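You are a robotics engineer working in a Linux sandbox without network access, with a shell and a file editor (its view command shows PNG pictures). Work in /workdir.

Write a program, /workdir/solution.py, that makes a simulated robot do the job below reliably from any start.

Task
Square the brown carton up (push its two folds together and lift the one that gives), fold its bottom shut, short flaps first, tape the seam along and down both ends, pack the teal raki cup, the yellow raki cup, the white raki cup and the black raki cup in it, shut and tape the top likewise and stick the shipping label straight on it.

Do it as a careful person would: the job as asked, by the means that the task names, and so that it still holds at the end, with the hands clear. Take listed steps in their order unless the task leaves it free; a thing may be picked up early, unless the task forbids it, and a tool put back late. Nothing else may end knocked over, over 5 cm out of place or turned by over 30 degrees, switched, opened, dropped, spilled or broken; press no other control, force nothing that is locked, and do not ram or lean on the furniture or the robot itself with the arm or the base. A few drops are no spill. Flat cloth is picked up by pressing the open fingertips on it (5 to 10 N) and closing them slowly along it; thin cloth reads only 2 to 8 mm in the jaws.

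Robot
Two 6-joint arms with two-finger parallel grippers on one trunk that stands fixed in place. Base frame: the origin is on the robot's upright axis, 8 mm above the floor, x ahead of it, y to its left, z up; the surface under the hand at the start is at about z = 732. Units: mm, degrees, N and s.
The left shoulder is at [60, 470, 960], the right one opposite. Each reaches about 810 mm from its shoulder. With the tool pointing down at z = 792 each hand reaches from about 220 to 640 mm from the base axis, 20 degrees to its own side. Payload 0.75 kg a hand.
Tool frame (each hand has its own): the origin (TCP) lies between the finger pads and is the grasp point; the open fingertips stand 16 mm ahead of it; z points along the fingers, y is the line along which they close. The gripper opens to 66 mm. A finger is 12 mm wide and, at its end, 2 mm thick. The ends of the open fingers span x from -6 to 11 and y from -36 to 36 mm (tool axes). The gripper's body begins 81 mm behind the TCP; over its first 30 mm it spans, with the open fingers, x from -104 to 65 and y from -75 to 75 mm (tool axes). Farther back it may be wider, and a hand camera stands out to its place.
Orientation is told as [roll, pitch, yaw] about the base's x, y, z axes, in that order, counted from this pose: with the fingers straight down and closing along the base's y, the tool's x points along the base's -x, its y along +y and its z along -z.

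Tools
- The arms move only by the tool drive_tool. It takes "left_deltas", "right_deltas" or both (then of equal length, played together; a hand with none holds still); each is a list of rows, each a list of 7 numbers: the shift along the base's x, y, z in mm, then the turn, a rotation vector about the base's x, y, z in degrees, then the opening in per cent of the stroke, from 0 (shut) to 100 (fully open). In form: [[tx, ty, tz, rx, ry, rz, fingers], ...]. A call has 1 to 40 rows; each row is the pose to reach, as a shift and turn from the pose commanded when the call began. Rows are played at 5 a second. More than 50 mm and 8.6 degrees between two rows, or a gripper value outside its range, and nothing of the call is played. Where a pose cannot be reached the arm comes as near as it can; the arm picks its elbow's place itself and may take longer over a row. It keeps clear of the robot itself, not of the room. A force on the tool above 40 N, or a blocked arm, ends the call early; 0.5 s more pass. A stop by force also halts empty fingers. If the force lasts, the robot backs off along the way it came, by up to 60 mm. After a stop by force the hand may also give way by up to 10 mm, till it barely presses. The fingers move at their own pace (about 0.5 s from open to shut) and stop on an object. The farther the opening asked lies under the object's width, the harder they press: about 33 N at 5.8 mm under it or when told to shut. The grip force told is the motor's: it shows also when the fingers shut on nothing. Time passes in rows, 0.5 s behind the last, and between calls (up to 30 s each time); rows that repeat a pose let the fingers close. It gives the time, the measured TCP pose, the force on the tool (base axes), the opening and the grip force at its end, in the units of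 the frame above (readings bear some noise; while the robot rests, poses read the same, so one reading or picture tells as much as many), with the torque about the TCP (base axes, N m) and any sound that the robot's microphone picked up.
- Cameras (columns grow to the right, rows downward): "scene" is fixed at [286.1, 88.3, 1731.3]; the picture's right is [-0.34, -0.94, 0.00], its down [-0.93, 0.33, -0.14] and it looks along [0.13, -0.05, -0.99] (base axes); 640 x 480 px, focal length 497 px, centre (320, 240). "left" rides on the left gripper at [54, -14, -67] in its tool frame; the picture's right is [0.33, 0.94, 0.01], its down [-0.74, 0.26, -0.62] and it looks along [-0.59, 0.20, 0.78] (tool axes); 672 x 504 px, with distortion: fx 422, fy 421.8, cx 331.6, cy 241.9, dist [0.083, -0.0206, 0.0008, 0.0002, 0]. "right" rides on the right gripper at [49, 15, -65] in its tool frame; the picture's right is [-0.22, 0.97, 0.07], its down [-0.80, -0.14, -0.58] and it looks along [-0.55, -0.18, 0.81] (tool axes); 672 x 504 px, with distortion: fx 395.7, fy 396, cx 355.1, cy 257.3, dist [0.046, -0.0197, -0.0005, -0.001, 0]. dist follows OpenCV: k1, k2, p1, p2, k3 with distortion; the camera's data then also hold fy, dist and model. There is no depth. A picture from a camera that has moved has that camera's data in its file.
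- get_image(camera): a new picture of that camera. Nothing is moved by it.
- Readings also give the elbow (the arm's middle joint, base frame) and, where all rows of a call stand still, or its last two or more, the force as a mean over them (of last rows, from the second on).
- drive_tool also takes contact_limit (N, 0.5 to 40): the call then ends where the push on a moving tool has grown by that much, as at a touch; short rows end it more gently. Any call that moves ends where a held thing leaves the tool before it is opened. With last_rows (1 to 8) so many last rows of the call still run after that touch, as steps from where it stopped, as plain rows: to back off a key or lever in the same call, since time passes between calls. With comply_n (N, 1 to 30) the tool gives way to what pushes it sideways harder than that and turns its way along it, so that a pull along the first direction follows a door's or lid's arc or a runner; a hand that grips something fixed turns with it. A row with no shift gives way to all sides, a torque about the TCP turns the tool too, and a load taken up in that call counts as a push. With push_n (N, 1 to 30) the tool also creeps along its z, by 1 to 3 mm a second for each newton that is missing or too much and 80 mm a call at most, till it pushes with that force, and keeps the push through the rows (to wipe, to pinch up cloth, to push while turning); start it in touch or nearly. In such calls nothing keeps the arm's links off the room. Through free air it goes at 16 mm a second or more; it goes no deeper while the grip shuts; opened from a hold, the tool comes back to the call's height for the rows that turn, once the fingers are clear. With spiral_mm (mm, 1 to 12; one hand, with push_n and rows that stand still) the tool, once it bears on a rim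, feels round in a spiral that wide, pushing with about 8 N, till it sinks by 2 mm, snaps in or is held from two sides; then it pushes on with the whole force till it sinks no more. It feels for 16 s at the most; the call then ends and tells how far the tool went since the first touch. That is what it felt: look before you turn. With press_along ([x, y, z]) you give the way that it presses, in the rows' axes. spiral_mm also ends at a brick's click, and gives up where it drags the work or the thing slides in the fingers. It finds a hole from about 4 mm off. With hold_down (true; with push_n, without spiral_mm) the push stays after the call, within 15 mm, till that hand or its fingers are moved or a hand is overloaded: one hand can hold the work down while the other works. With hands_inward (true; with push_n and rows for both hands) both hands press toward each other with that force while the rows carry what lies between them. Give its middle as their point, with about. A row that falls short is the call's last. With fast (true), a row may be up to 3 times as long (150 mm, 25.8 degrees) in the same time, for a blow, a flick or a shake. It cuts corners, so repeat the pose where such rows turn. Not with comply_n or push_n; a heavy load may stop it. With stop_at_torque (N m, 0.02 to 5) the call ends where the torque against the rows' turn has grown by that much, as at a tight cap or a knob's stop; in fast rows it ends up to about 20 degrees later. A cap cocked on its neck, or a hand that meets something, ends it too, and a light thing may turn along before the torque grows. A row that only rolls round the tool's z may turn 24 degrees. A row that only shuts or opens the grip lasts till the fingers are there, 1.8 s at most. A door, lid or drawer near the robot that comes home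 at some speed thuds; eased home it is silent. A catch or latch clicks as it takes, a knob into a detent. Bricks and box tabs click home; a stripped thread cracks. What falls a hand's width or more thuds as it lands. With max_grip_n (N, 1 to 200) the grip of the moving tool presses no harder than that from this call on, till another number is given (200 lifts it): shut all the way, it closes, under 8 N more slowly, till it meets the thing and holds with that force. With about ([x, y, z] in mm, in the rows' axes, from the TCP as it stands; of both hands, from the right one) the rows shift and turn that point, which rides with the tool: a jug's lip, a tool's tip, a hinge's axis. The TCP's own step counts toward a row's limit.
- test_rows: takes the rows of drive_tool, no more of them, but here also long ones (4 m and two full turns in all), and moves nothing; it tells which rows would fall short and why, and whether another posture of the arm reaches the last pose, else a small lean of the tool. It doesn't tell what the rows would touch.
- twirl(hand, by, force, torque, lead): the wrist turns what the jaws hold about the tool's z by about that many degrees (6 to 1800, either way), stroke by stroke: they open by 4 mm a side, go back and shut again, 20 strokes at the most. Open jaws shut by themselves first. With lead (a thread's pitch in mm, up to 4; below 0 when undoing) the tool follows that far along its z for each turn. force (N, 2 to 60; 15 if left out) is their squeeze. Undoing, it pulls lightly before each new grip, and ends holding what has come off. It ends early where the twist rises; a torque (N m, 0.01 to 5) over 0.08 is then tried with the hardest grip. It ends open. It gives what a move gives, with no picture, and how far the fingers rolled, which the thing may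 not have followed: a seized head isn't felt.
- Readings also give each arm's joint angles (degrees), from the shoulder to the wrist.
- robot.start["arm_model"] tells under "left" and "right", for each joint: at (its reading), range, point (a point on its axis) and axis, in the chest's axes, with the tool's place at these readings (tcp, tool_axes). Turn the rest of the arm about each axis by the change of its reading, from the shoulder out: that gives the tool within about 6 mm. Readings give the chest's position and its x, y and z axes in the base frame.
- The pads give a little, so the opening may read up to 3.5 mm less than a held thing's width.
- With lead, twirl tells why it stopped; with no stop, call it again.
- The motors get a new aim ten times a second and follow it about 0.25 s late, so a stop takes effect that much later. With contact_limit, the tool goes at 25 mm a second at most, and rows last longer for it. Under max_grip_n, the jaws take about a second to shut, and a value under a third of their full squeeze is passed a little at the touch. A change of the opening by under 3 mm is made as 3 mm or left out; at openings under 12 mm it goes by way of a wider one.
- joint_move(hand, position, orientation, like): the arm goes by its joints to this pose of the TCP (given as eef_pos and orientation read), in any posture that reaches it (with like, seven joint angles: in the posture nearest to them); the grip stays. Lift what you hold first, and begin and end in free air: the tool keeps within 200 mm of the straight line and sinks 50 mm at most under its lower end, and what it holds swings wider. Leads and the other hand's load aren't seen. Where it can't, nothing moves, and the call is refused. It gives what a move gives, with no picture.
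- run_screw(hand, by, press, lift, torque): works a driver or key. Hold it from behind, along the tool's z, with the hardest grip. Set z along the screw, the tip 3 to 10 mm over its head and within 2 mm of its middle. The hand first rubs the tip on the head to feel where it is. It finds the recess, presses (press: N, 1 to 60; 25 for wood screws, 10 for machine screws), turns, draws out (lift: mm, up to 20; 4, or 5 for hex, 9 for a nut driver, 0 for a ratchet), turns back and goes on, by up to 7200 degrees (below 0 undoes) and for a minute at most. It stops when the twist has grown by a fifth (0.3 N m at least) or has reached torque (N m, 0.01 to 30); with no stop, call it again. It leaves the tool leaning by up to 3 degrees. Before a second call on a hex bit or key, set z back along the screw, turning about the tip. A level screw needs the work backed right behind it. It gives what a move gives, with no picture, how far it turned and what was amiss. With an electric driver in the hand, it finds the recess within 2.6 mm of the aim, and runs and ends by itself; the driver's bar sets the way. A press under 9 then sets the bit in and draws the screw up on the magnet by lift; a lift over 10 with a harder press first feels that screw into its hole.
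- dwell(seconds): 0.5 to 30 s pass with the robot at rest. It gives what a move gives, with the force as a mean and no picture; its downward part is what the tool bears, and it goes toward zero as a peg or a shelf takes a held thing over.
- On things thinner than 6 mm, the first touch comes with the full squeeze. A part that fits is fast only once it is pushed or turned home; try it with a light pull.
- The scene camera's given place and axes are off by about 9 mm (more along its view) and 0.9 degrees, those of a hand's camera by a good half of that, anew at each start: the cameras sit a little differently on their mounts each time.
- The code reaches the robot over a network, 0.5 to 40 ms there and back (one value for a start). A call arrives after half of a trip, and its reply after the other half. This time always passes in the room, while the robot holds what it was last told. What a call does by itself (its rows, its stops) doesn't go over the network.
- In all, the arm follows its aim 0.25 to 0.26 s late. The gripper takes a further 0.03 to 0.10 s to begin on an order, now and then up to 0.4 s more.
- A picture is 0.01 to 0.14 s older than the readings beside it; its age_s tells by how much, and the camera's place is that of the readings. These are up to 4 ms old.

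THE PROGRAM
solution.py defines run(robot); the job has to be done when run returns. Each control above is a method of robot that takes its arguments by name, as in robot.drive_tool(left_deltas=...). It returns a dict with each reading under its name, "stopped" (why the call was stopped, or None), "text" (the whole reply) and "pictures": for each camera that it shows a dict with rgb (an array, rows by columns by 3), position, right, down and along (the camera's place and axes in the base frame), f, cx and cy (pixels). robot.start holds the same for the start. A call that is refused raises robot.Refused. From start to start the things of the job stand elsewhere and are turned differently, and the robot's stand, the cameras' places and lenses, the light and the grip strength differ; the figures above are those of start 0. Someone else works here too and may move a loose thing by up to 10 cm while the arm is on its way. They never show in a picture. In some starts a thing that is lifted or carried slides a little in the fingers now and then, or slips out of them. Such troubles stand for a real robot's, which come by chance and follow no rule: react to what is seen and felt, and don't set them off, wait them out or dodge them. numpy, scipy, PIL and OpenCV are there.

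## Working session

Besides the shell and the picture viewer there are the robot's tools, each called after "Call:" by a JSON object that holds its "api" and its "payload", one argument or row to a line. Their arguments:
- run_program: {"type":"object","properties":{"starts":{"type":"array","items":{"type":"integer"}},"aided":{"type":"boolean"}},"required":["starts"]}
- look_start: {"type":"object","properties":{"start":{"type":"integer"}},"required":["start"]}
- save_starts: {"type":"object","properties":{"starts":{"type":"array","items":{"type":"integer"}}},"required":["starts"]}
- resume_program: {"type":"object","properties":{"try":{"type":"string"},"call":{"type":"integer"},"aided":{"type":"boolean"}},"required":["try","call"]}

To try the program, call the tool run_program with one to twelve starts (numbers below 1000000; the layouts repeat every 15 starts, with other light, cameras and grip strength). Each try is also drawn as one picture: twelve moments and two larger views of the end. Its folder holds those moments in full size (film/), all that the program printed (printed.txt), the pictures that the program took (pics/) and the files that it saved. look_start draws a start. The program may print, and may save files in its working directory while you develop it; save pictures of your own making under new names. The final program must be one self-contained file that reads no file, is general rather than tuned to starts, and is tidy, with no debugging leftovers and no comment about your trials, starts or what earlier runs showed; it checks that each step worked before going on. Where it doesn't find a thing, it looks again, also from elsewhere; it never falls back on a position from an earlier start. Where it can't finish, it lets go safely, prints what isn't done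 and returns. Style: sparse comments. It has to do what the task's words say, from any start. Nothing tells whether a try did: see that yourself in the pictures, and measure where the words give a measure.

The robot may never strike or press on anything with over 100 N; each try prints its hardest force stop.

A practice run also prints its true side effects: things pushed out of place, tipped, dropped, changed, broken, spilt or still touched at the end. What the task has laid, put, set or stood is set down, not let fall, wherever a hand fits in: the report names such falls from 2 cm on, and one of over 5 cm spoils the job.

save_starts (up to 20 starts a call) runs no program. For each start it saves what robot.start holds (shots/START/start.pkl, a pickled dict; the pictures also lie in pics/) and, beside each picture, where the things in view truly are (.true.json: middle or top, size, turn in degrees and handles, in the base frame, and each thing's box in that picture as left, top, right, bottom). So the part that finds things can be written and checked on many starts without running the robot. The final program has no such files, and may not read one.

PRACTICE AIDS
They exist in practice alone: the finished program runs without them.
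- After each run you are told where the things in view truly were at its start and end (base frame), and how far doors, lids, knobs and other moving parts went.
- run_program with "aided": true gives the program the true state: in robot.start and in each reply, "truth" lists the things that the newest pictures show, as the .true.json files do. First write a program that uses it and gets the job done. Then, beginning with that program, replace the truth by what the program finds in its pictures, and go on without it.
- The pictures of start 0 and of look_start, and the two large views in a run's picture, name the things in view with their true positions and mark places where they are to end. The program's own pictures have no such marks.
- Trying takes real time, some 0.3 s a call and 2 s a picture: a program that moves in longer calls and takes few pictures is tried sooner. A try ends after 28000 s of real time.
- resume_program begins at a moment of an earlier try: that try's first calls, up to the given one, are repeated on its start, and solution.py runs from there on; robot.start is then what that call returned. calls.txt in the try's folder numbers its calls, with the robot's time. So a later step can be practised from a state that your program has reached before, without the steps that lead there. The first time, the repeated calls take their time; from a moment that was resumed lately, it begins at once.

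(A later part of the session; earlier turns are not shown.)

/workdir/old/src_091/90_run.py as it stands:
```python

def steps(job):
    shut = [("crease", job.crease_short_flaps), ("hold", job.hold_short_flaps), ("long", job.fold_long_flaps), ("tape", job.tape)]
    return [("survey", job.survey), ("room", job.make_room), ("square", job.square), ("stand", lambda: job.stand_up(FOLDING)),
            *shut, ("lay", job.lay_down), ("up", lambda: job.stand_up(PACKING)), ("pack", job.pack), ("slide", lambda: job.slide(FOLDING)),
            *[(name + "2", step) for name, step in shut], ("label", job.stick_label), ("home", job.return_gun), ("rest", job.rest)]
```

```bash
cd /workdir && sed -n 1,420p src/80_job.py
```

```text
# ----------------------------------------------------------------- the job

# Where on the table both arms can do each kind of work (x, y, heading); taping: the bottom, the top.
FOLDING, PACKING, TAPING = (385, 70, -100), (350, -5, -105), ((392, 78, -135), (419, 77, -133))
LYING = (420, 70, -112)
QUARTERS = ((-1, 1), (1, 1), (-1, -1), (1, -1))
FLAT_EDGE = rectangle(-95, -117, 235, 117, 6)[::4]
ON_CARTON = ("carton", "table", "arm")


def raising(lying, spot, slant):
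    """The poses of a hand that comes to the lying carton's flap (three), bends it up and stands the carton on the spot."""
    start, angles = place(*origin(lying.pose)[:2], spot[2, 3], heading(lying.pose)), np.linspace(90, 0, 7)
    way = tipping(start, spot, angles, lying.foot, np.interp(angles, [0, 20, 45, 80], [20, 25, 15, 0]))
    way = lip_pinch(lying.but(pose=way), slant, np.minimum(55 - angles, 0))
    return np.r_[shift(0, 0, vec(25, -7, 3)) @ lip_pinch(lying, slant, 0, 35, vec(60, 45, 0)),
                 way, shift(0, 0, -16) @ way[-1:]]


def down_to(spots, tilt=0):
    """The ways of a cup down to spots on the table."""
    return [shift(0, 0, vec(56, 13, 2)) @ tumbled(*spot, yaw, tilt) for spot in spots for yaw in range(0, 360, 30)]


def cup_holds(cup, grip):
    """The ways of a hand down to that grip, in the cup's frame; a standing cup can be taken from any side."""
    up = cup[2, :3]
    return {yaw: shift(np.outer([60, 0], up)) @ turn(2, yaw) @ grip for yaw in range(0, 360, 20 if abs(up[2]) > 0.5 else 360)}


def sliding(carton, goal, side, slant):
    """The poses of a hand that comes to the standing carton's flap (three) and slides the carton to the goal."""
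    way = lip_pinch(carton.but(pose=between(carton.pose, goal, 6)), slant, carton.folds[side], side=side)
    return np.r_[lip_pinch(carton, slant, carton.folds[side], 0, vec(70, 45, 0), side), way]


class Job(Bench):
    def attempt(self, step, *details):
        """Does a step; after a mishap it lets go, looks how things are now and takes the step up from there."""
        for tries in range(6):
            try:
                if tries and self.carton:
                    self.take_stock()
                return step(*details)
            except (Failed, self.robot.Refused) as failure:
                retried(self, failure)  # DEV
                self.let_go()
                if tries == 5:
                    raise

    def let_go(self):
        """Puts down what the hands still hold and takes them clear."""
        for arm in self.arms:
            if arm.held and arm.held != "label" and arm.width < 1.5:
                self.lost.append(arm.held)
                self.things[arm.held] = shift(*origin(arm.pose)[:2], self.table)
                arm.hold(None)
            with suppress(Failed, self.robot.Refused):
                self.back_off(arm)
        for arm in self.arms[::-1]:
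            with suppress(Failed, self.robot.Refused):
                if arm.held == "gun":
                    self.lay_gun(self.things["gun"])
                elif arm.held in CUPS:
                    self.set_cup(arm, self.cup_way(arm, down_to(self.free_spots(arm.held, arm), tilt_of(self.things[arm.held]))))
                if not arm.held:
                    self.rest(arm)

    def take_stock(self):
        self.see_carton()
        while self.lost:
            name = self.lost[-1]
            over_carton = self.carton.sealed and norm((self.things[name] - self.carton.pose)[:2, 3]) < 180
            if not (name in CUPS and over_carton and self.spot_packed(name)):
                self.seek(name)
            self.lost.pop()

    def station(self, spot):
        return place(spot[0], spot[1], self.table, spot[2])

    def stations(self):
        return [box(self.station(PACKING), [-115, -95, 0], [115, 95, 100]),
                *[box(self.station(spot), [-210, -110, 0], [130, 130, 100]) for spot in (FOLDING, *TAPING)]]

    def flat_at(self, spots):
        return place(spots[..., 0], spots[..., 1], self.table, spots[..., 2])

    def flat_spot(self):
        return np.r_[origin(self.carton.base)[:2], wrap(heading(self.carton.base) + 110) - 110]

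    def slid(self, base, shear):
        """While it opens, the carton is pushed on to where the right hand can reach over it."""
        excess = np.clip(norm((origin(base) - self.right.shoulder)[:2]) - 680, 0, 150)
        return base @ shift(np.interp(shear, [26, 72], [0, excess]), 0, 0)

    def squaring(self, base, shear=FLAT):
        """The outermost poses of the left and of the right hand while they open the carton."""
        half, end = self.slid(base, 42), self.slid(base, 90)
        return ([left_fold(base, 12, 70), left_fold(base, 12), left_fold(end), left_fold(end, 40, 20)],
                [right_fold(base, shear, gap=15, up=70), right_fold(base, shear, gap=15), right_fold(half, 42, 30),
                 right_fold(end, 90, 35, 10), right_fold(end, 145, 42, 10)])

    def squaring_ease(self, spot):
        """How easily the flat carton can be opened and stood up from there."""
        base, loose = self.flat_at(spot), ON_CARTON + CUPS + ("gun",)
        swept = [corners(Carton.lying(self.slid(base, shear), shear).panels()) for shear in (18, 50, 72)]
        ease = gap_to(self.obstacles(loose), np.r_[at(base, FLAT_EDGE), np.reshape(swept, (-1, 3))]).min() - 5
        works = list(zip(self.arms, self.squaring(base), (0, STROKE)))
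        works += [(self.left, raising(Carton.lying(self.slid(base, 90), 90), self.station(FOLDING), 35), 30)]
        for arm, poses, opening in works:
            if ease > 0:
                ease = min(ease, self.rate(arm, poses, opening, loose)[0])
        return min(ease, 10)

    def squaring_spot(self):
        here = self.flat_spot()
        spots = grid(np.arange(380, 481, 15), np.arange(80, 341, 20), np.arange(-130, -87, 6)).reshape(-1, 3)
        rated = []
        for spot in np.vstack([here, spots]):
            cramped = gap_to(self.room["gun"], at(self.flat_at(spot), rectangle(-260, -65, -95, 65, 30))).min() < 0
            effort = norm((spot - here) * [1, 1, 2])
            rated.append((self.squaring_ease(spot) - 3 * cramped - 3 * (effort > 0) - effort / 100, spot))
        self.robot.log('squaring', here, rated[0][0], max(rated, key=lambda r: r[0]))  # DEV
        return max(rated, key=lambda r: r[0])[1]

    def flat_way(self, goal, ignore):
        """Spots by which the flat carton gets to the goal."""
        here = self.flat_spot()
        detours = here + (goal - here) * self.random.uniform(0, 1, (400, 3)) + self.random.normal(0, [45, 45, 0], (400, 3))
        boxes = self.obstacles(ON_CARTON + ignore)
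        for wanted in (25, 15, 5):
            nodes = route(here, goal, detours, vec(1, 1, 2.5),
                          lambda spots: gap_to(boxes, at(self.flat_at(spots), FLAT_EDGE)).min(-1), wanted)
            if nodes is not None:
                return np.vstack([here] + [np.linspace(a, b, int(norm((b - a) * [1, 1, 2.5]) / 15) + 2)[1:]
                                           for a, b in zip(nodes, nodes[1:])])
        raise Failed("the flat carton is hemmed in")

    def make_room(self):
        goal = self.squaring_spot()
        way = self.flat_at(self.flat_way(goal, CUPS + ("gun",)))
        busy = [box(base, [-105, -127, 0], [245, 127, 100]) for base in way]
        busy += [box(way[-1], [-250, -60, 0], [340, 60, 100]), *self.stations()]
        for name in sorted(CUPS, key=lambda name: self.things[name][1, 3]):
            cup = self.things[name]
            if tilt_of(cup) or gap_to(busy, origin(cup)) < CUP_RADIUS or not self.packable(cup, CUPS):
                self.park_cup(name, busy)
        self.park_gun(busy)
        self.drag(goal)

    # The cups

    def packable(self, foot, ignore):
        holds = foot @ turn(2, np.arange(0, 360, 60))[:, None] @ shift(0, 0, vec(0, 90)) @ cup_pinch(1, 15)
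        return any(self.rate(arm, poses, 30, ON_CARTON + ignore, (0,))[0] > 12 for poses in holds for arm in self.arms)

    def free_spots(self, name, arm, busy=(), count=2):
        """Spots near a cup where it is out of the way and can be taken again."""
        spots = level(self.table, (430, 80), (170, 540), 20).reshape(-1, 3)
        spots = spots[norm((spots - arm.shoulder)[:, :2]) < 600]
        worth = self.spare(spots + 25 * Z, busy, (name,)).clip(None, 60) - 0.08 * norm(spots - origin(self.things[name]))
        chosen = []
        for spot in spots[np.argsort(-worth)]:
            if all(norm(spot - other) > 15 * count for other in chosen) and self.packable(shift(spot), (name,)):
                chosen.append(spot)
                if len(chosen) == count:
                    break
        return chosen

    def park_cup(self, name, busy):
        self.right_cup(name)
        arm = self.nearest_arm(origin(self.things[name]))
        ways = down_to(self.free_spots(name, arm, busy))
        self.take_cup(name, [(arm, cup_pinch(1, tilt), ways) for tilt in (15, 25, 35)])
        self.set_cup(arm, self.cup_way(arm, ways))

    def right_cup(self, name):
        """Stands a fallen cup up, by a quarter turn at a time; one that points the wrong way is laid anew first."""
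        for _ in range(6):
            if not tilt_of(self.things[name]):
                return
            arms = sorted(self.arms, key=lambda arm: arm is not self.nearest_arm(origin(self.things[name])))
            plans = []
            for plan in itertools.chain(*[self.turnings(name, arm) for arm in arms]):
                plans.append(plan)
                if self.cup_ease(name, *plan) > 3:
                    break
            arm, ways = self.take_cup(name, plans, STROKE)
            self.set_cup(arm, self.cup_way(arm, ways))
            self.seek(name)
        raise Failed(f"the {name} cup does not stand up")

    def turnings(self, name, arm):
        """Plans for take_cup that bring a fallen cup nearer to standing, the best first."""
        spots, lies = self.free_spots(name, arm, count=5), tilt_of(self.things[name]) == 90
        if lies:
            yield from [(arm, grip, down_to(spots)) for grip in CUP_RIGHTING]
        ways = [way for way in down_to(spots, 90)
                if any(self.rate(arm, way @ grip, STROKE, (name, "arm"), (0,))[0] > 6 for grip in CUP_RIGHTING)]
        for spin, slant, roll in itertools.product((0, 22, -22), (90, 110, 70, 125, 55, 135) if lies else (135,), (0, 180)):
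            yield arm, cup_clasp(slant, roll, spin), ways

    def cup_ease(self, name, arm, grip, ways, opening=STROKE):
        picks = [self.things[name] @ poses for poses in cup_holds(self.things[name], grip).values()]
        ease = 8
        for choices in (picks, [way @ grip for way in ways]):
            if ease > -2:
                ease = min(ease, max([self.rate(arm, poses, opening, (name, "arm"), (0,))[0] for poses in choices], default=-99))
        return ease

    def take_cup(self, name, plans, opening=30):
        """Lifts a cup by the easiest of the plans (arm, grip, ways down to its new place); returns its arm and ways."""
        arm, grip, ways = max(plans, key=lambda plan: self.cup_ease(name, *plan, opening))
        self.rest(self.other(arm))
        yaw = self.approach(name, arm, cup_holds(self.things[name], grip), opening)
        pose = self.things[name] @ turn(2, yaw) @ grip
        self.move(arm.to([shift(0, 0, 30) @ pose, pose]), step=6)
        self.grasp(arm, name + " cup", opening - 28, opening - 10, 22)
        arm.hold(name, grip, CUP_SHAPE)
        del self.room[name]
        self.move(arm.to(shift(0, 0, 40) @ pose), step=8)
        return arm, ways

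    def cup_way(self, arm, ways):
        return ways[self.reach(arm, {k: way @ arm.grip for k, way in enumerate(ways)}, 0, ("table", "carton"), (0,), 4)]

    def set_cup(self, arm, way):
        name, poses = arm.held, way @ arm.grip
        self.move(arm.to(poses[1:-1]), step=10)
        self.move(arm.to(poses[-1]), step=3)
        if arm.width < 1.5:
            raise Failed(f"the {name} cup has slipped")
        arm.hold(None)
        self.put(name, way[-1] if tilt_of(way[-1]) else shift(origin(way[-1])))
        self.open(arm, min(arm.width + 18, STROKE))
        self.move(arm.to(poses[-2::-1]), step=10)

    def berth(self, u, w):
        """The roomiest place for a cup in one quarter of the carton."""
        places = grid(u * np.arange(22, 41, 3), w * np.arange(21, 37, 3)).reshape(-1, 2)
        return max(places, key=lambda place: min(self.elbow_room(place), 58) - 0.1 * norm(place - [34 * u, 30 * w]))

    def pack(self, name):
        self.set_up(PACKING)
        if name in self.berths:
            return
        self.right_cup(name)
        berth = max((self.berth(*quarter) for quarter in QUARTERS), key=lambda berth: min(self.elbow_room(berth), 55))
        grip = cup_pinch(np.sign(berth.prod()), 15)
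        arm, _ = self.take_cup(name, [(arm, grip, down_into(self.carton, berth)) for arm in self.arms[::-1]])
        self.set_cup(arm, self.close_in(lambda carton: self.cup_way(arm, down_into(carton, berth)), [arm]))
        seen = self.spot(name, [self.picture(arm)], level(self.table + 2 * CARD, origin(self.things[name])[:2], (60, 60)), 15)
        del self.room[name]
        self.robot.log('packed', berth, cuplog(self, name, self.carton.pose))  # DEV
        if seen:
            self.berths[name] = at(inv(self.carton.pose), origin(self.things[name]))
        elif not self.spot_packed(name):
            self.lost.append(name)
            raise Failed(f"the {name} cup is not in the carton")

    # The tape gun

    def gun_ease(self, pose):
        return self.rate(self.left, pose @ GUN_HOLDS[TAPING_PITCH], 50, ("gun", "arm"), (0,))[0]

    def park_gun(self, busy):
        """Sees to it that the gun lies out of the way, and so that it can be taken for taping."""
        here = self.things["gun"]
        if (gap_to(busy, at(here, GUN_SHAPE[:, :3])) > GUN_SHAPE[:, 3]).all() and self.gun_ease(here) > 2:
            return
        spots = grid(np.arange(280, 461, 20), np.arange(300, 641, 20), [self.table + GUN_LIES], np.arange(-30, 61, 10))
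        poses = place(*spots.reshape(-1, 4).T)
        spare = (self.spare(at(poses, GUN_SHAPE[3:, :3]), busy, ("gun",)) - GUN_SHAPE[3:, 3]).min(1)
        spare = np.minimum(spare, gap_to(busy, at(poses, [-50, 0, 0])) - 18)
        worth = spare.clip(None, 20) - 0.05 * np.array([distance(pose, here) for pose in poses])
        for pose in poses[np.argsort(-worth)]:
            if self.gun_ease(pose) > 9:
                self.take_gun()
                return self.lay_gun(pose)
        raise Failed("there is no room for the tape gun")

    def take_gun(self, pitches=tuple(GUN_HOLDS)):
        arm = self.left
        pitch = self.approach("gun", arm, {pitch: GUN_HOLDS[pitch] for pitch in pitches}, 50)
        grip = self.things["gun"] @ GUN_HOLDS[pitch][1]
        self.move(arm.to([shift(0, 0, 45) @ grip, grip]), step=8)
        self.grasp(arm, "tape gun", 17, 26)
        del self.room["gun"]
        self.carry_gun(gun_grip(45, 0, 40))
        self.move(arm.to(shift(0, 0, 2 * pitch + 10) @ grip), step=6)

    def carry_gun(self, grip):
        self.left.hold("gun", grip, GUN_SHAPE, 4, GUN_MIDDLE)

    def lay_gun(self, pose):
        arm = self.left
        ways = [shift(0, 0, vec(2 * (pitch - TAPING_PITCH), 1)) @ pose @ hold for pitch, hold in GUN_HOLDS.items()]
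        touching = ("table", "carton", "leaflet")
        way = max(ways, key=lambda way: min(self.rate(arm, way, 0, touching, (0,))[0], 5))
        self.reach(arm, way, 0, touching, (0,), 4)
        for height in (20, 14, 8, 4, 0):
            self.move(arm.to(shift(0, 0, height) @ way[1]), step=4)
            if (arm.pose - arm.target)[2, 3] > 4:
                break
        self.robot.log('laid', height, arm.force)  # DEV
        arm.hold(None)
        self.put("gun", pose)
        self.open(arm, 50)
        self.move(arm.to(way[0]), step=10)

    def return_gun(self):
        free = (gap_to(self.room["carton"], at(self.gun_home, GUN_SHAPE[:, :3])) > GUN_SHAPE[:, 3]).all()
        self.seek("gun")
        if free and distance(self.things["gun"], self.gun_home) > 30:
            self.take_gun()
            self.lay_gun(self.gun_home)

    # The carton

    def drag(self, goal):
        """Slides the flat carton to the goal under two fingertips."""
        dots = grid([-60, 0, 70, 140, 200], [-80, 0, 80], [9]).reshape(-1, 3)
        apart, lopsided = norm(dots[:, None] - dots), norm((dots[:, None] + dots) / 2 - dots.mean(0))
        for _ in range(8):
            if norm((self.flat_spot() - goal) * [1, 1, 2.5]) < (20 if self.squaring_ease(self.flat_spot()) > 2 else 4):
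                return
            way = self.flat_at(self.flat_way(goal, ()))
            poses = {arm: dab(arm, np.swapaxes(at(way, dots), 0, 1)) for arm in self.arms}
            free, shapes = (apart > 150)[..., None], []
            for arm, axis in zip(self.arms, (1, 0)):
                q = np.expand_dims(arm.ik(poses[arm], 1), axis)
                free = free & (arm.margin(q) > 4) & (self.clearance(arm, q, 0, ON_CARTON) > 8)
                shapes.append(arm.shape(q, 0))
            count = np.cumprod(free & (shape_gap(*shapes) > 20), 2).sum(2)
            pair = np.unravel_index((count + apart / 200 - lopsided / 40).argmax(), count.shape)
            self.robot.log('drag', self.flat_spot(), goal, dots[list(pair)].ravel(), count[pair], len(way))  # DEV
            if count[pair] < 2:
                break
            slides = {arm: poses[arm][k, :count[pair]] for arm, k in zip(self.arms, pair)}
            for arm, slide in slides.items():
                self.reach(arm, np.r_[shift(0, 0, 45) @ slide[:1], slide], 0, ON_CARTON)
            self.move(*[arm.to(shift(0, 0, 12) @ slide[0]) for arm, slide in slides.items()], step=10)
            self.move(*[arm.to(slide[0], push=-5 * Z) for arm, slide in slides.items()], step=3)
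            self.move(*[arm.to(slide[1:], push=2 * unit(np.diff(at(slide, TIP), axis=0)) - 5 * Z)
                        for arm, slide in slides.items()], step=8)
            rep(self, 'dragged')  # DEV
            self.move(*[arm.to([arm.target, shift(0, 0, 45) @ arm.target]) for arm in self.arms], step=10)
            self.put_carton(Carton.lying(way[count[pair] - 1], FLAT))
            self.see_carton()
        raise Failed("the flat carton does not go where it can be opened")

    def fingertips(self):
        """Where each hand's lower fingertip is."""
        return [min(at(arm.pose, TIP + np.outer([-1, 1], Y) * arm.width / 2), key=lambda tip: tip[2])
                for arm in self.arms]

    def squeeze(self, base, shear, force, up):
        """Pushes the folds together, the right one as high as it is at that shear. Tells how far apart they are."""
        push = force * along(base, [cos(0.42 * shear), 0, sin(0.42 * shear)])
        base = self.slid(base, shear)
        self.move(self.left.to(left_fold(base), push=push * [1, 1, 0] - 2 * Z * (shear < 30)),
                  self.right.to(right_fold(base, shear, np.interp(shear, [26, 56], [20, 35]), up=up), push=-push), step=3)
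        return norm(np.subtract(*self.fingertips()))

    def crack(self, base, height):
        """Opens the flat carton a little. Returns the right hand's offset in height, or None if it does not give.

        It gives only to fingertips right on the lines of its folds, so their heights are taken from the table.
        """
        left, right = self.arms
        self.move(left.to(left_fold(base, 18, 15)), right.to(right_fold(base, 0, up=12)), step=8)
        felt = CARD
        for _ in range(3):
            self.move(left.to(left_fold(base, 18, -2), push=-2 * Z),
                      right.to(right_fold(base, 0, up=felt - 7), push=-2 * Z), step=2)
            felt = self.fingertips()[1][2] - base[2, 3]
        wanted = base[2, 3] + felt + height
        up, miss = felt + height - 12, 0
        for _ in range(6):
            up += 0.85 * miss
            self.move(right.to(right_fold(base, FLAT, up=up)), step=2)
            miss = wanted - self.fingertips()[1][2]
            if miss < 0.4:
                break
        self.move(left.to(left_fold(base, up=-1), push=3 * base[:3, 0] - 2 * Z), step=2)
        flat = self.squeeze(base, FLAT, 5, up)
        if abs(flat - LENGTH - WIDTH) > 7:
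            raise Failed("the fingertips missed the carton's folds")
        hardest = min(13, left.strength(base[:3, 0]), right.strength(base[:3, 0]))
        for shear, force in ((7, 8), (11, hardest - 1), (15, hardest), (20, 9), (26, 8)):
            span = self.squeeze(base, shear, force, up)
        self.robot.log('crack', np.r_[wanted - base[2, 3], miss, hardest, flat, flat - span], self.robot.box()[1])  # DEV
        if span < flat - 3.5:
            return up
        self.squeeze(base, 10, 6, up)
        for force in (4, 0):
            self.squeeze(base @ shift(-9, 0, 0), 4, force, up)
        self.move(left.to(left_fold(base, 18, 2)), right.to(right_fold(base, 4, up=up)), step=3)
        return None

    def square(self):
        def plan(carton):
            for arm, poses, opening in zip(self.arms, self.squaring(carton.base, carton.shear), (0, STROKE)):
                self.reach(arm, poses, opening, ON_CARTON)

        left, right = self.arms
        flat = self.carton.shear < FLAT + 2
        if flat:
            self.make_room()
        self.close_in(plan, self.arms)
        base, slack = self.carton.base @ shift(9, 0, 0), self.carton.shear
        if flat:
            tries = (self.crack(base, height) for height in (7.9, 8.7, 7.1))
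            high = next((high for high in tries if high is not None), None)
            if high is None:
                raise Failed("the flat carton does not give")
        else:
            high = CARD / 2 * (1 - cos(slack))
            self.move(left.to(left_fold(base, 18, 2)), right.to(right_fold(base, slack, up=high)), step=6)
            self.squeeze(base, slack, 2, high)
```

```bash
cd /workdir && sed -n 421,790p src/80_job.py; cat src/90_run.py
```

```text
        self.guesses += [Carton.lying(self.slid(base, 60), shear) for shear in (FLAT, 20, 50, 80)]
        for shear, force in ((32, 7), (42, 5.5), (56, 4), (72, 3.5)):
            if shear > slack:
                self.squeeze(base, shear, max(force * (shear - slack) / (shear - FLAT), 2), high)
                rep(self, f'squeezed {shear}')  # DEV
        base = self.slid(base, 90)
        for shear, down in ((80, 4), (88, 7), (95, 11)):
            self.move(left.to(left_fold(base, up=2), push=2 * base[:3, 0]),
                      right.to(right_fold(base, shear, 35, 10, up=high), push=along(base, [-3, 0, -down])), step=5)
        self.move(left.to([left_fold(base, 20, 4), left_fold(base, 40, 20)]),
                  right.to([right_fold(base, shear, 38, 10, up=high) for shear in (100, 105)], push=along(base, [-2, 0, -10])), step=6)
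        self.put_carton(Carton.lying(base, 89), *self.guesses)
        self.rest(left)
        arc = [right_fold(base, shear, 42, 10, up=high) for shear in np.linspace(95, 141, 6)]
        for _ in range(5):
            self.move(right.to(arc[1:], push=along(base, [-1, 0, -6])), step=7)
            self.move(right.to(arc[-2::-1], push=-4 * Z), step=7)
        self.move(right.to([right_fold(base, shear, 38, 10, up=high + up) for shear, up in ((90, 2), (84, 2), (82, 40))]), step=4)
        self.see_carton()

    def lead(self, ways, spot):
        """Takes the carton to the spot by an open long flap, along the easiest of ways(carton)."""
        def plan(carton):
            options = ways(carton)
            return options[self.reach(arm, options, 38, ("carton", "arm"))]

        arm = self.left
        self.rest(self.right)
        way = self.close_in(plan, [arm])
        self.move(arm.to(way[1:3]), step=7)
        self.grasp(arm, "carton's flap", 1.2, 22)
        self.put_carton(self.standing(spot), self.carton)
        self.move(arm.to(way[3:-1]), step=7)
        self.move(arm.to(way[-1]), step=3)
        rep(self, 'down', arm)  # DEV
        self.open(arm, 24)
        self.move(arm.to(way[-1] @ shift(0, 0, -60)), step=10)
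        self.see_carton()

    def standing(self, spot):
        return self.carton.but(pose=self.station(spot) @ shift(0, 0, self.carton.foot))

    def set_up(self, spot):
        """Has the carton stand square on the spot with its mouth up, however it is now."""
        for _ in range(6):
            mouth, goal = self.carton.pose[2, 2], self.standing(spot).pose
            if mouth < -0.5:
                self.lay_down()
            elif mouth < 0.5 and self.carton.shear < 87:
                self.square()
            elif mouth < 0.5:
                self.lead(lambda carton: {a: raising(carton, self.station(spot), a) for a in (30, 40, 15, 0)}, spot)
            elif distance(self.carton.pose, goal) > 40:
                holds = list(itertools.product((BACK, FRONT), (30, 15, 45, 58)))
                self.lead(lambda carton: {hold: sliding(carton, goal, *hold) for hold in holds}, spot)
            else:
                return
        raise Failed("the carton does not stand where it should")

    def lay_down(self):
        """Tips the carton from its open flaps on to its side, between both hands."""
        def plan(carton):
            here = place(*origin(carton.pose)[:2], self.table, heading(carton.pose))
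            way = tipping(here, self.station(LYING), np.linspace(180, 90, 7), carton.foot, 0)
            way = carton.but(pose=np.r_[way[[0, 0, 0]], shift(0, 0, 15) @ way, way[[-1, -1]]])
            gaps = np.r_[25, 8, np.zeros(9), 20]
            holds = {left: {around: clasp(way, around, gaps) for around in (10, -10, 30, 50, 70)},
                     right: {a: pivot(way, *a, gaps) for a in itertools.product((45, 35), (30, 40, 50))}}
            return way, {arm: options[self.reach(arm, options, 50 * (arm is left), ("carton", "arm"))]
                         for arm, options in holds.items()}

        left, right = self.arms
        way, ways = self.close_in(plan, self.arms)
        self.put_carton(way.but(pose=way.pose[-1]), self.carton)
        self.move(*[arm.to(ways[arm][1:3]) for arm in self.arms], step=5)
        self.move(*[arm.to(ways[arm][2:-1], push=-6 * arm.sign * way.pose[2:-1, :3, 0]) for arm in self.arms], step=6)
        self.move(*[arm.to(ways[arm][-2:]) for arm in self.arms], step=5)
        self.see_carton()

    def turn_over(self):
        if not self.carton.sealed:
            STATE['top'] = True  # DEV
            self.put_carton(Carton(self.carton.pose @ turn(0, 180), 90, sealed=True))
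        self.set_up(PACKING)

    def shut(self):
        if self.carton.folds[FRONT] < 30:
            self.set_up(FOLDING)
            self.crease_short_flaps()
            self.hold_short_flaps()
        if self.carton.folds[BACK] < 30:
            self.fold_long_flaps()
        if self.carton.folds[BACK] < 30:
            raise Failed("the flaps do not stay folded")

    def crease_short_flaps(self):
        def plan(carton):
            for arm, side in hands:
                poses = [shift(0, 0, 60) @ short_push(carton, side, 0, 10)]
                self.reach(arm, poses + [short_push(carton, side, fold) for fold in (0, 45, 102)], 22, ("carton", "arm"), (0,))

        def bend(folds, force=0, gap=0):
            shapes = [(carton.but(shear=np.interp(fold, [10, 35], [carton.shear, 90])), fold) for fold in folds]
            self.move(*[arm.to([short_push(shape, side, fold, gap) for shape, fold in shapes],
                               push=[-force * min(1, fold / 40) * shape.flap(side, fold)[:3, 2] for shape, fold in shapes])
                        for arm, side in hands], step=5)

        hands = list(zip(self.arms, (LEFT, RIGHT)))
        self.close_in(plan, self.arms)
        carton = self.carton
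        self.put_carton(carton.but(shear=89, folds=CREASED), carton)
        bend([0], gap=7)
        for folds in ([0, 15, 30, 45, 60, 75, 90, 102], [80, 102]):
            bend(folds, 3)
            bend([80, 55])
        bend([50], gap=15)
        self.see_carton()
        if self.carton.folds[LEFT] < 30:
            raise Failed("the short flaps do not bend")

    def hold_short_flaps(self):
        """Ends with the left hand on both of them."""
        def plan(carton):
            spans = [short_span(carton, fold) for fold in (56, 70, 85, 100)]
            holds = [short_hold(carton, fold) for fold in (56, 70, 85, 96)]
            self.reach(right, [short_hold(carton, 56, 15)] + holds, 60, ("carton", "arm"))
            self.reach(left, [shift(-40 * carton.pose[:3, 0]) @ short_span(carton, 56, 30)] + spans, STROKE, ("carton", "arm"))
            return carton, spans, holds

        left, right = self.arms
        carton, spans, holds = self.close_in(plan, self.arms)
        self.move(right.to(holds, push=-4 * Z), step=4)
        self.move(left.to(short_span(carton, 56, 8)), step=8)
        self.move(left.to(spans, push=-2 * Z), step=4)
        self.move(left.to(spans[-1], push=-10 * Z))
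        self.move(right.to(shift(along(carton.pose, [60, 0, 40])) @ right.target), step=10)
        rep(self, 'span')  # DEV
        self.put_carton(carton.but(folds=(0, 100, 0, 100)), carton)

    def fold_long_flaps(self):
        """Folds them over the short flaps, and by them turns the carton to where it is taped."""
        def take(arm, folds):
            side, fold = sides[arm], carton.folds[sides[arm]]
            folds = np.maximum(folds, fold)
            slants[arm] = self.reach(arm, {slant: np.r_[
                long_pinch(carton, side, fold, slant, vec(70, 0)), long_pinch(carton, side, folds, slant),
                long_pinch(turning, side, 44, slant), long_pinch(turned, side, ends[arm], slant)]
                for slant in (55, 48, 42, 62, 35)}, 30, ("carton", "arm"))
            self.move(arm.to(long_pinch(carton, side, fold, slants[arm])), step=7)
            self.grasp(arm, "long flap", 1.2, 6)
            bend(arm, carton, folds)

        def leg(arm, shape, folds):
            poses = long_pinch(shape, sides[arm], np.array(folds), slants[arm])
            twist = -np.clip(6 * np.array(folds), 0, 200)[..., None] * shape.wall(sides[arm])[..., :3, 0]
            return arm.to(poses, push=np.c_[np.tile(-2 * Z, (len(poses), 1)), twist])

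        def bend(arm, shape, folds):
            self.move(leg(arm, shape, folds), step=6)

        def release(arm, fold):
            self.move(arm.to(arm.target))
            self.open(arm, 20)
            self.move(arm.to(long_pinch(turned, sides[arm], fold, slants[arm], 70)), step=10)

        left, right = self.arms
        carton, turned = self.carton, self.standing(TAPING[self.carton.sealed])
        turning = carton.but(pose=shift(0, 0, vec(5, 5, 5, 5, 5, 0)) @ between(carton.pose, turned.pose, 6))
        sides, slants = {left: BACK, right: FRONT}, {}
        ends = {left: vec(47, 52), right: vec(60, 75, 88)}
        take(right, [10, 20, 30, 38])
        if left.push.any():
            self.move(left.to(shift(0, 0, 100) @ left.target), step=6)
            self.move(left.to(shift(along(carton.pose, [-80, 0, 40])) @ left.target))
        self.put_carton(*[shape.but(folds=folds) for folds in (HALF_SHUT, CREASED) for shape in (carton, turned)])
        take(left, [10, 20, 32, 44])
        self.move(*[leg(arm, turning, [44] * 6) for arm in self.arms], step=7)
        rep(self, 'turned')  # DEV
        bend(right, turned, [*ends[right], 65, 42])
        release(right, 42)
        bend(left, turned, ends[left])
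        self.put_carton(*[turned.but(shear=90, folds=folds) for folds in (SHUT, HALF_SHUT, CREASED)])
        seam = seam_of(turned)
        self.reach(right, [press(seam, -40, 5, h, 0, 55) for h in (85, 0)], STROKE, ("carton", "arm"))
        self.move(right.to(press(seam, -40, 5, 36, 0, 55), push=-4 * Z), step=5)
        release(left, 52)
        self.press_shut(seam, -40, 0, 55)
        self.move(right.to(press(seam, -40, 0, 70, 0, 55)), step=6)
        self.see_carton()

    def press_shut(self, seam, s, stagger, pitch):
        """The right hand comes down on both long flaps, then draws its fingertips straight toward the seam."""
        for across, force in ((61, 10), (52, 11), (43, 13), (35, 15), (28, 18)):
            pose = press(seam, s, 0, 0, atan2(stagger, across), pitch)
            self.move(self.right.to(pose, norm([stagger, across]), -force * Z), step=5)
        rep(self, 'pressed', self.right)  # DEV

    def present_gun(self):
        """Brings the gun to the carton and sees how it sits in the hand."""
        left, right = self.arms
        self.rest(right)
        self.park_gun(self.stations())
        self.take_gun([TAPING_PITCH])
        seam = seam_of(self.carton)
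        self.reach(left, gun_on(seam, *np.r_[TAPE_READY[:1], TAPE_ALONG[:4]].T[:3]) @ left.grip, 0, ("carton", "arm"), (0,), 4)
        gun = at(left.target @ inv(left.grip), [150, 0, -29])
        views = [self.look(right, gun, along(seam, eye)) for eye in ([210, -210, 60], [40, -280, 80])]
        grip, fit = find_grip(self.picture(left), views, left.pose)
        self.robot.log('grip', gfmt(grip), round(fit, 2), self.robot.truth and gfmt(true_grip(self)))  # DEV
        if fit < 1.1:
            raise Failed("the tape gun sits badly in the hand")
        self.carry_gun(grip)
        self.move(left.to(shift(60 * seam[:3, 1]) @ left.target), step=8)

    def taping_grip(self, seam):
        """The grip on the gun, canted about the roller as little as brings its whole way within reach."""
        way = gun_on(seam, *np.vstack([TAPE_READY, TAPE_UP, TAPE_ALONG, TAPE_DOWN, TAPE_OFF]).T[:3])
        grips = shift(ROLLER) @ turn(1, vec(0, 2.5, -2.5, 5, -5)) @ shift(-ROLLER) @ self.left.grip
        eases = [min(self.rate(self.left, way @ grip, 0, ("carton", "arm"), (0,))[0], 5) for grip in grips]
        self.robot.log('cant', np.array(eases))  # DEV
        if max(eases) < -2:
            raise Failed("the seam is out of reach")
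        return grips[np.argmax(eases)]

    def tape(self):
        def done():
            return self.carton.folds[BACK] > 80 and taped(self.views, self.carton)

        if self.carton.folds[BACK] < 80:
            self.set_up(TAPING[self.carton.sealed])
        if not done():
            self.present_gun()
            self.see_carton()
            self.lay_tape(seam_of(self.carton))
            self.lay_gun(self.things["gun"])
            self.see_carton()
        STATE['red'] = []; taped(self.views, self.carton); self.robot.log('red', STATE['red'])  # DEV
        if not done():
            raise Failed("the tape does not lie all along the seam")

    def lay_tape(self, seam):
        """Rolls it up one end, along the seam and down the other end, while the right hand holds the flaps; cuts it."""
        def roll(*way, step=3):
            s, h, lean, forward, up = np.vstack(way).T
            poses, force = gun_on(seam, s, h, lean) @ grip, along(seam, vec(forward, 0, up))
            twist = np.cross(at(seam, vec(s, 0, h)) - origin(poses), force)
            self.move(left.to(poses, push=np.c_[force, twist]), step=step)
            rollerlog(self, f'{s[-1]} {h[-1]} {lean[-1]}', roller())  # DEV
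            return self.heard

        def roller():
            return at(inv(seam) @ left.pose @ inv(grip), ROLLER)

        left, right = self.arms
        grip = self.taping_grip(seam)
        self.reach(right, press(seam, 42, 0, vec(85, 0), 23, 44), STROKE, ("carton", "arm"), (0,))
        self.press_shut(seam, 42, 26, 44)
        roll(TAPE_READY, step=8)
        give = 0
        for h in (-40, *range(-40, -17, 3)):
            sticks = "rip" in roll([give - 110, h, -29, 4.5, 0])
            # What the gun gives in the grip is missing from the push.
            give = np.clip(roller()[0] + 106, 0, 16)
            if sticks:
                break
        else:
            raise Failed("the tape does not stick")
        self.put_carton(*[self.carton.but(folds=folds) for folds in (SHUT, TAPED)])
        self.guesses.reverse()  # DEV
        roll([give - 110, h + 5, -29, 4.5, 0])
        for lift in give + vec(0, 10, 20):
            roll(TAPE_UP[:2] + [give, 0, 0, 0, 0], TAPE_UP[2:4] + [0, lift, 0, 0, 0], TAPE_UP[4:])
            if roller()[0] > -90:
                break
        else:
            raise Failed("the roller does not get over the carton's edge")
        self.move(right.to([press(seam, 48, 0, 25, 42, 44), press(seam, 30, -56, 35, 48, 40)]), step=8)
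        self.move(right.to(press(seam, -10, -48, 20, 55, 35), 0), step=12)
        roll(TAPE_ALONG, step=4)
        # Under the weight of both hands at once, the carton would sway on its open flaps.
        self.move(right.to(press(seam, 0, 0, 12, 48, 40)), step=10)
        self.move(right.to(press(seam, 0, 0, 0, 48, 40), push=-19 * Z), step=5)
        rep(self, 'side', right)  # DEV
        roll(TAPE_DOWN, step=4)
        for h in range(-27, -40, -3):
            # The more the gun gives, the lower the roller already is.
            if roll([110, h, 66, -5, -1]) or roller() @ (X + Z) < 68:
                break
        for lean in range(60, 14, -5):
            if "snap" in roll([110, h - 2, lean, -3, 0]):
                break
        roll(TAPE_OFF, step=6)
        self.move(right.to(press(seam, 0, 0, 70, 48, 40)), step=6)

    # The label

    def take_label(self):
        arm, (s, h) = self.right, LABEL_PEEL.T
        self.rest(self.left)
        holds = {(pitch, askew): label_pinch(s, 0, h, pitch, askew) for askew in (0, 15, 25) for pitch in (20, 27, 34)}
        hold = holds[self.approach("label", arm, holds, 24, (0, 180))]
        way = self.things["label"] @ hold
        self.move(arm.to(way[1:3]), step=5)
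        self.open(arm, 0, max_grip_n=200)
        self.move(arm.to(way[3:]), step=5)
        arm.hold("label", balls=LABEL_SHAPE)
        lablog(self, 'peeled')  # DEV

    def stick_label(self):
        def plan(carton):
            spots = {aside: seam_of(carton) @ shift(0, aside, 0) for aside in (-26, 26)}
            spot = spots[self.reach(right, {k: spot @ straight for k, spot in spots.items()}, 0, ("carton", "arm"), step=4)]
            self.face(left, origin(spot) + 60 * Z, along(spot, [30, 0, 240]))
            return spot

        left, right = self.arms
        s, h, pitch = LABEL_LAY.T
        straight = label_pinch(s, 0, h, pitch, 0)
        if not right.held:
            self.take_label()
        spot = self.close_in(plan, [left])
        roll = 180 * (right.pose[:3, 0] @ (spot @ straight[0])[:3, 0] < 0)
        (slid, aside, askew), fit = find_pinch(self.picture(left), right.pose @ turn(2, roll))
        lablog(self, f'over {slid:.1f} {aside:.1f} {askew:.1f} fit {fit:.2f}', spot)  # DEV
        if fit < 0.3:
            right.hold(None)
            raise Failed("the label is not in the hand")
        way = spot @ label_pinch(s + slid, aside, h, pitch, askew)
        self.reach(right, way, 0, ("carton", "arm"), step=4)
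        self.move(right.to(way[:-2]), step=4)
        self.dab_label(spot, [(25, 0)])
        self.open(right, 8)
        right.hold(None)
        self.label = spot
        self.move(right.to(way[-2:]), step=4)
        self.move(left.to(shift(0, 0, 50) @ left.target), step=6)

    def dab_label(self, label, points):
        """Presses on the points in turn, and stays on the last; a stroke would drag the carton along."""
        s, aside, h = np.vstack([(*points[0], 50), *[(*point, h) for point in points for h in (12, 0, 12)]]).T
        ways = {pitch: press(label, s, aside, h, -90, pitch) for pitch in (72, 60)}
        way = ways[self.reach(self.left, ways, 0, ("carton", "arm"))]
        for k in range(2, len(way), 3):
            self.move(self.left.to(way[k - 2:k]), step=8)
            self.move(self.left.to(way[k], push=-7 * Z), step=3)
            rep(self, 'dab', self.left)  # DEV

    def see_label(self):
        """The label's pose on the carton; it has to lie straight and within the top."""
        self.see_carton()
        top = seam_of(self.carton)
        label = inv(top) @ self.label
        crooked = wrap(heading(label), 180)
        self.robot.log('label', origin(label), round(crooked, 1)); lablog(self, 'true', top)  # DEV
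        overhang = np.abs(at(label, LABEL_OUTLINE[0])[:, :2]) - vec(LENGTH, WIDTH) / 2 - CARD
        if abs(crooked) > 8 or overhang.max() > 0:
            raise Failed("the label does not lie straight on the carton")
        return top @ place(*origin(label), crooked)

    def smooth_label(self):
        self.rest(self.right)
        self.dab_label(self.see_label(), [(9, 0), (-9, 0), (-27, 0), (-45, 24), (-45, -24), (45, -24), (45, 24)])
        self.move(self.left.to(shift(0, 0, 50) @ self.left.target), step=6)
        self.see_label()
def steps(job):
    return [("look over the table", job.survey),
            ("square the carton up", job.set_up, FOLDING),
            ("fold its bottom shut", job.shut),
            ("tape its bottom", job.tape),
            ("turn it over", job.turn_over),
            *[(f"pack the {name} cup", job.pack, name) for name in CUPS],
            ("fold its top shut", job.shut),
            ("tape its top", job.tape),
            ("stick the label on", job.stick_label),
            ("smooth the label down", job.smooth_label),
            ("put the tape gun back", job.return_gun),
            ("take the hands away", job.rest)]


def run(robot):
    job = Job(robot)
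    left = steps(job)
    try:
        while left:
            job.attempt(*left[0][1:])
            del left[0]
    except (Failed, robot.Refused) as failure:
        print(f"Stopped because {failure}. Not done:", ", ".join(step[0] for step in left))
```

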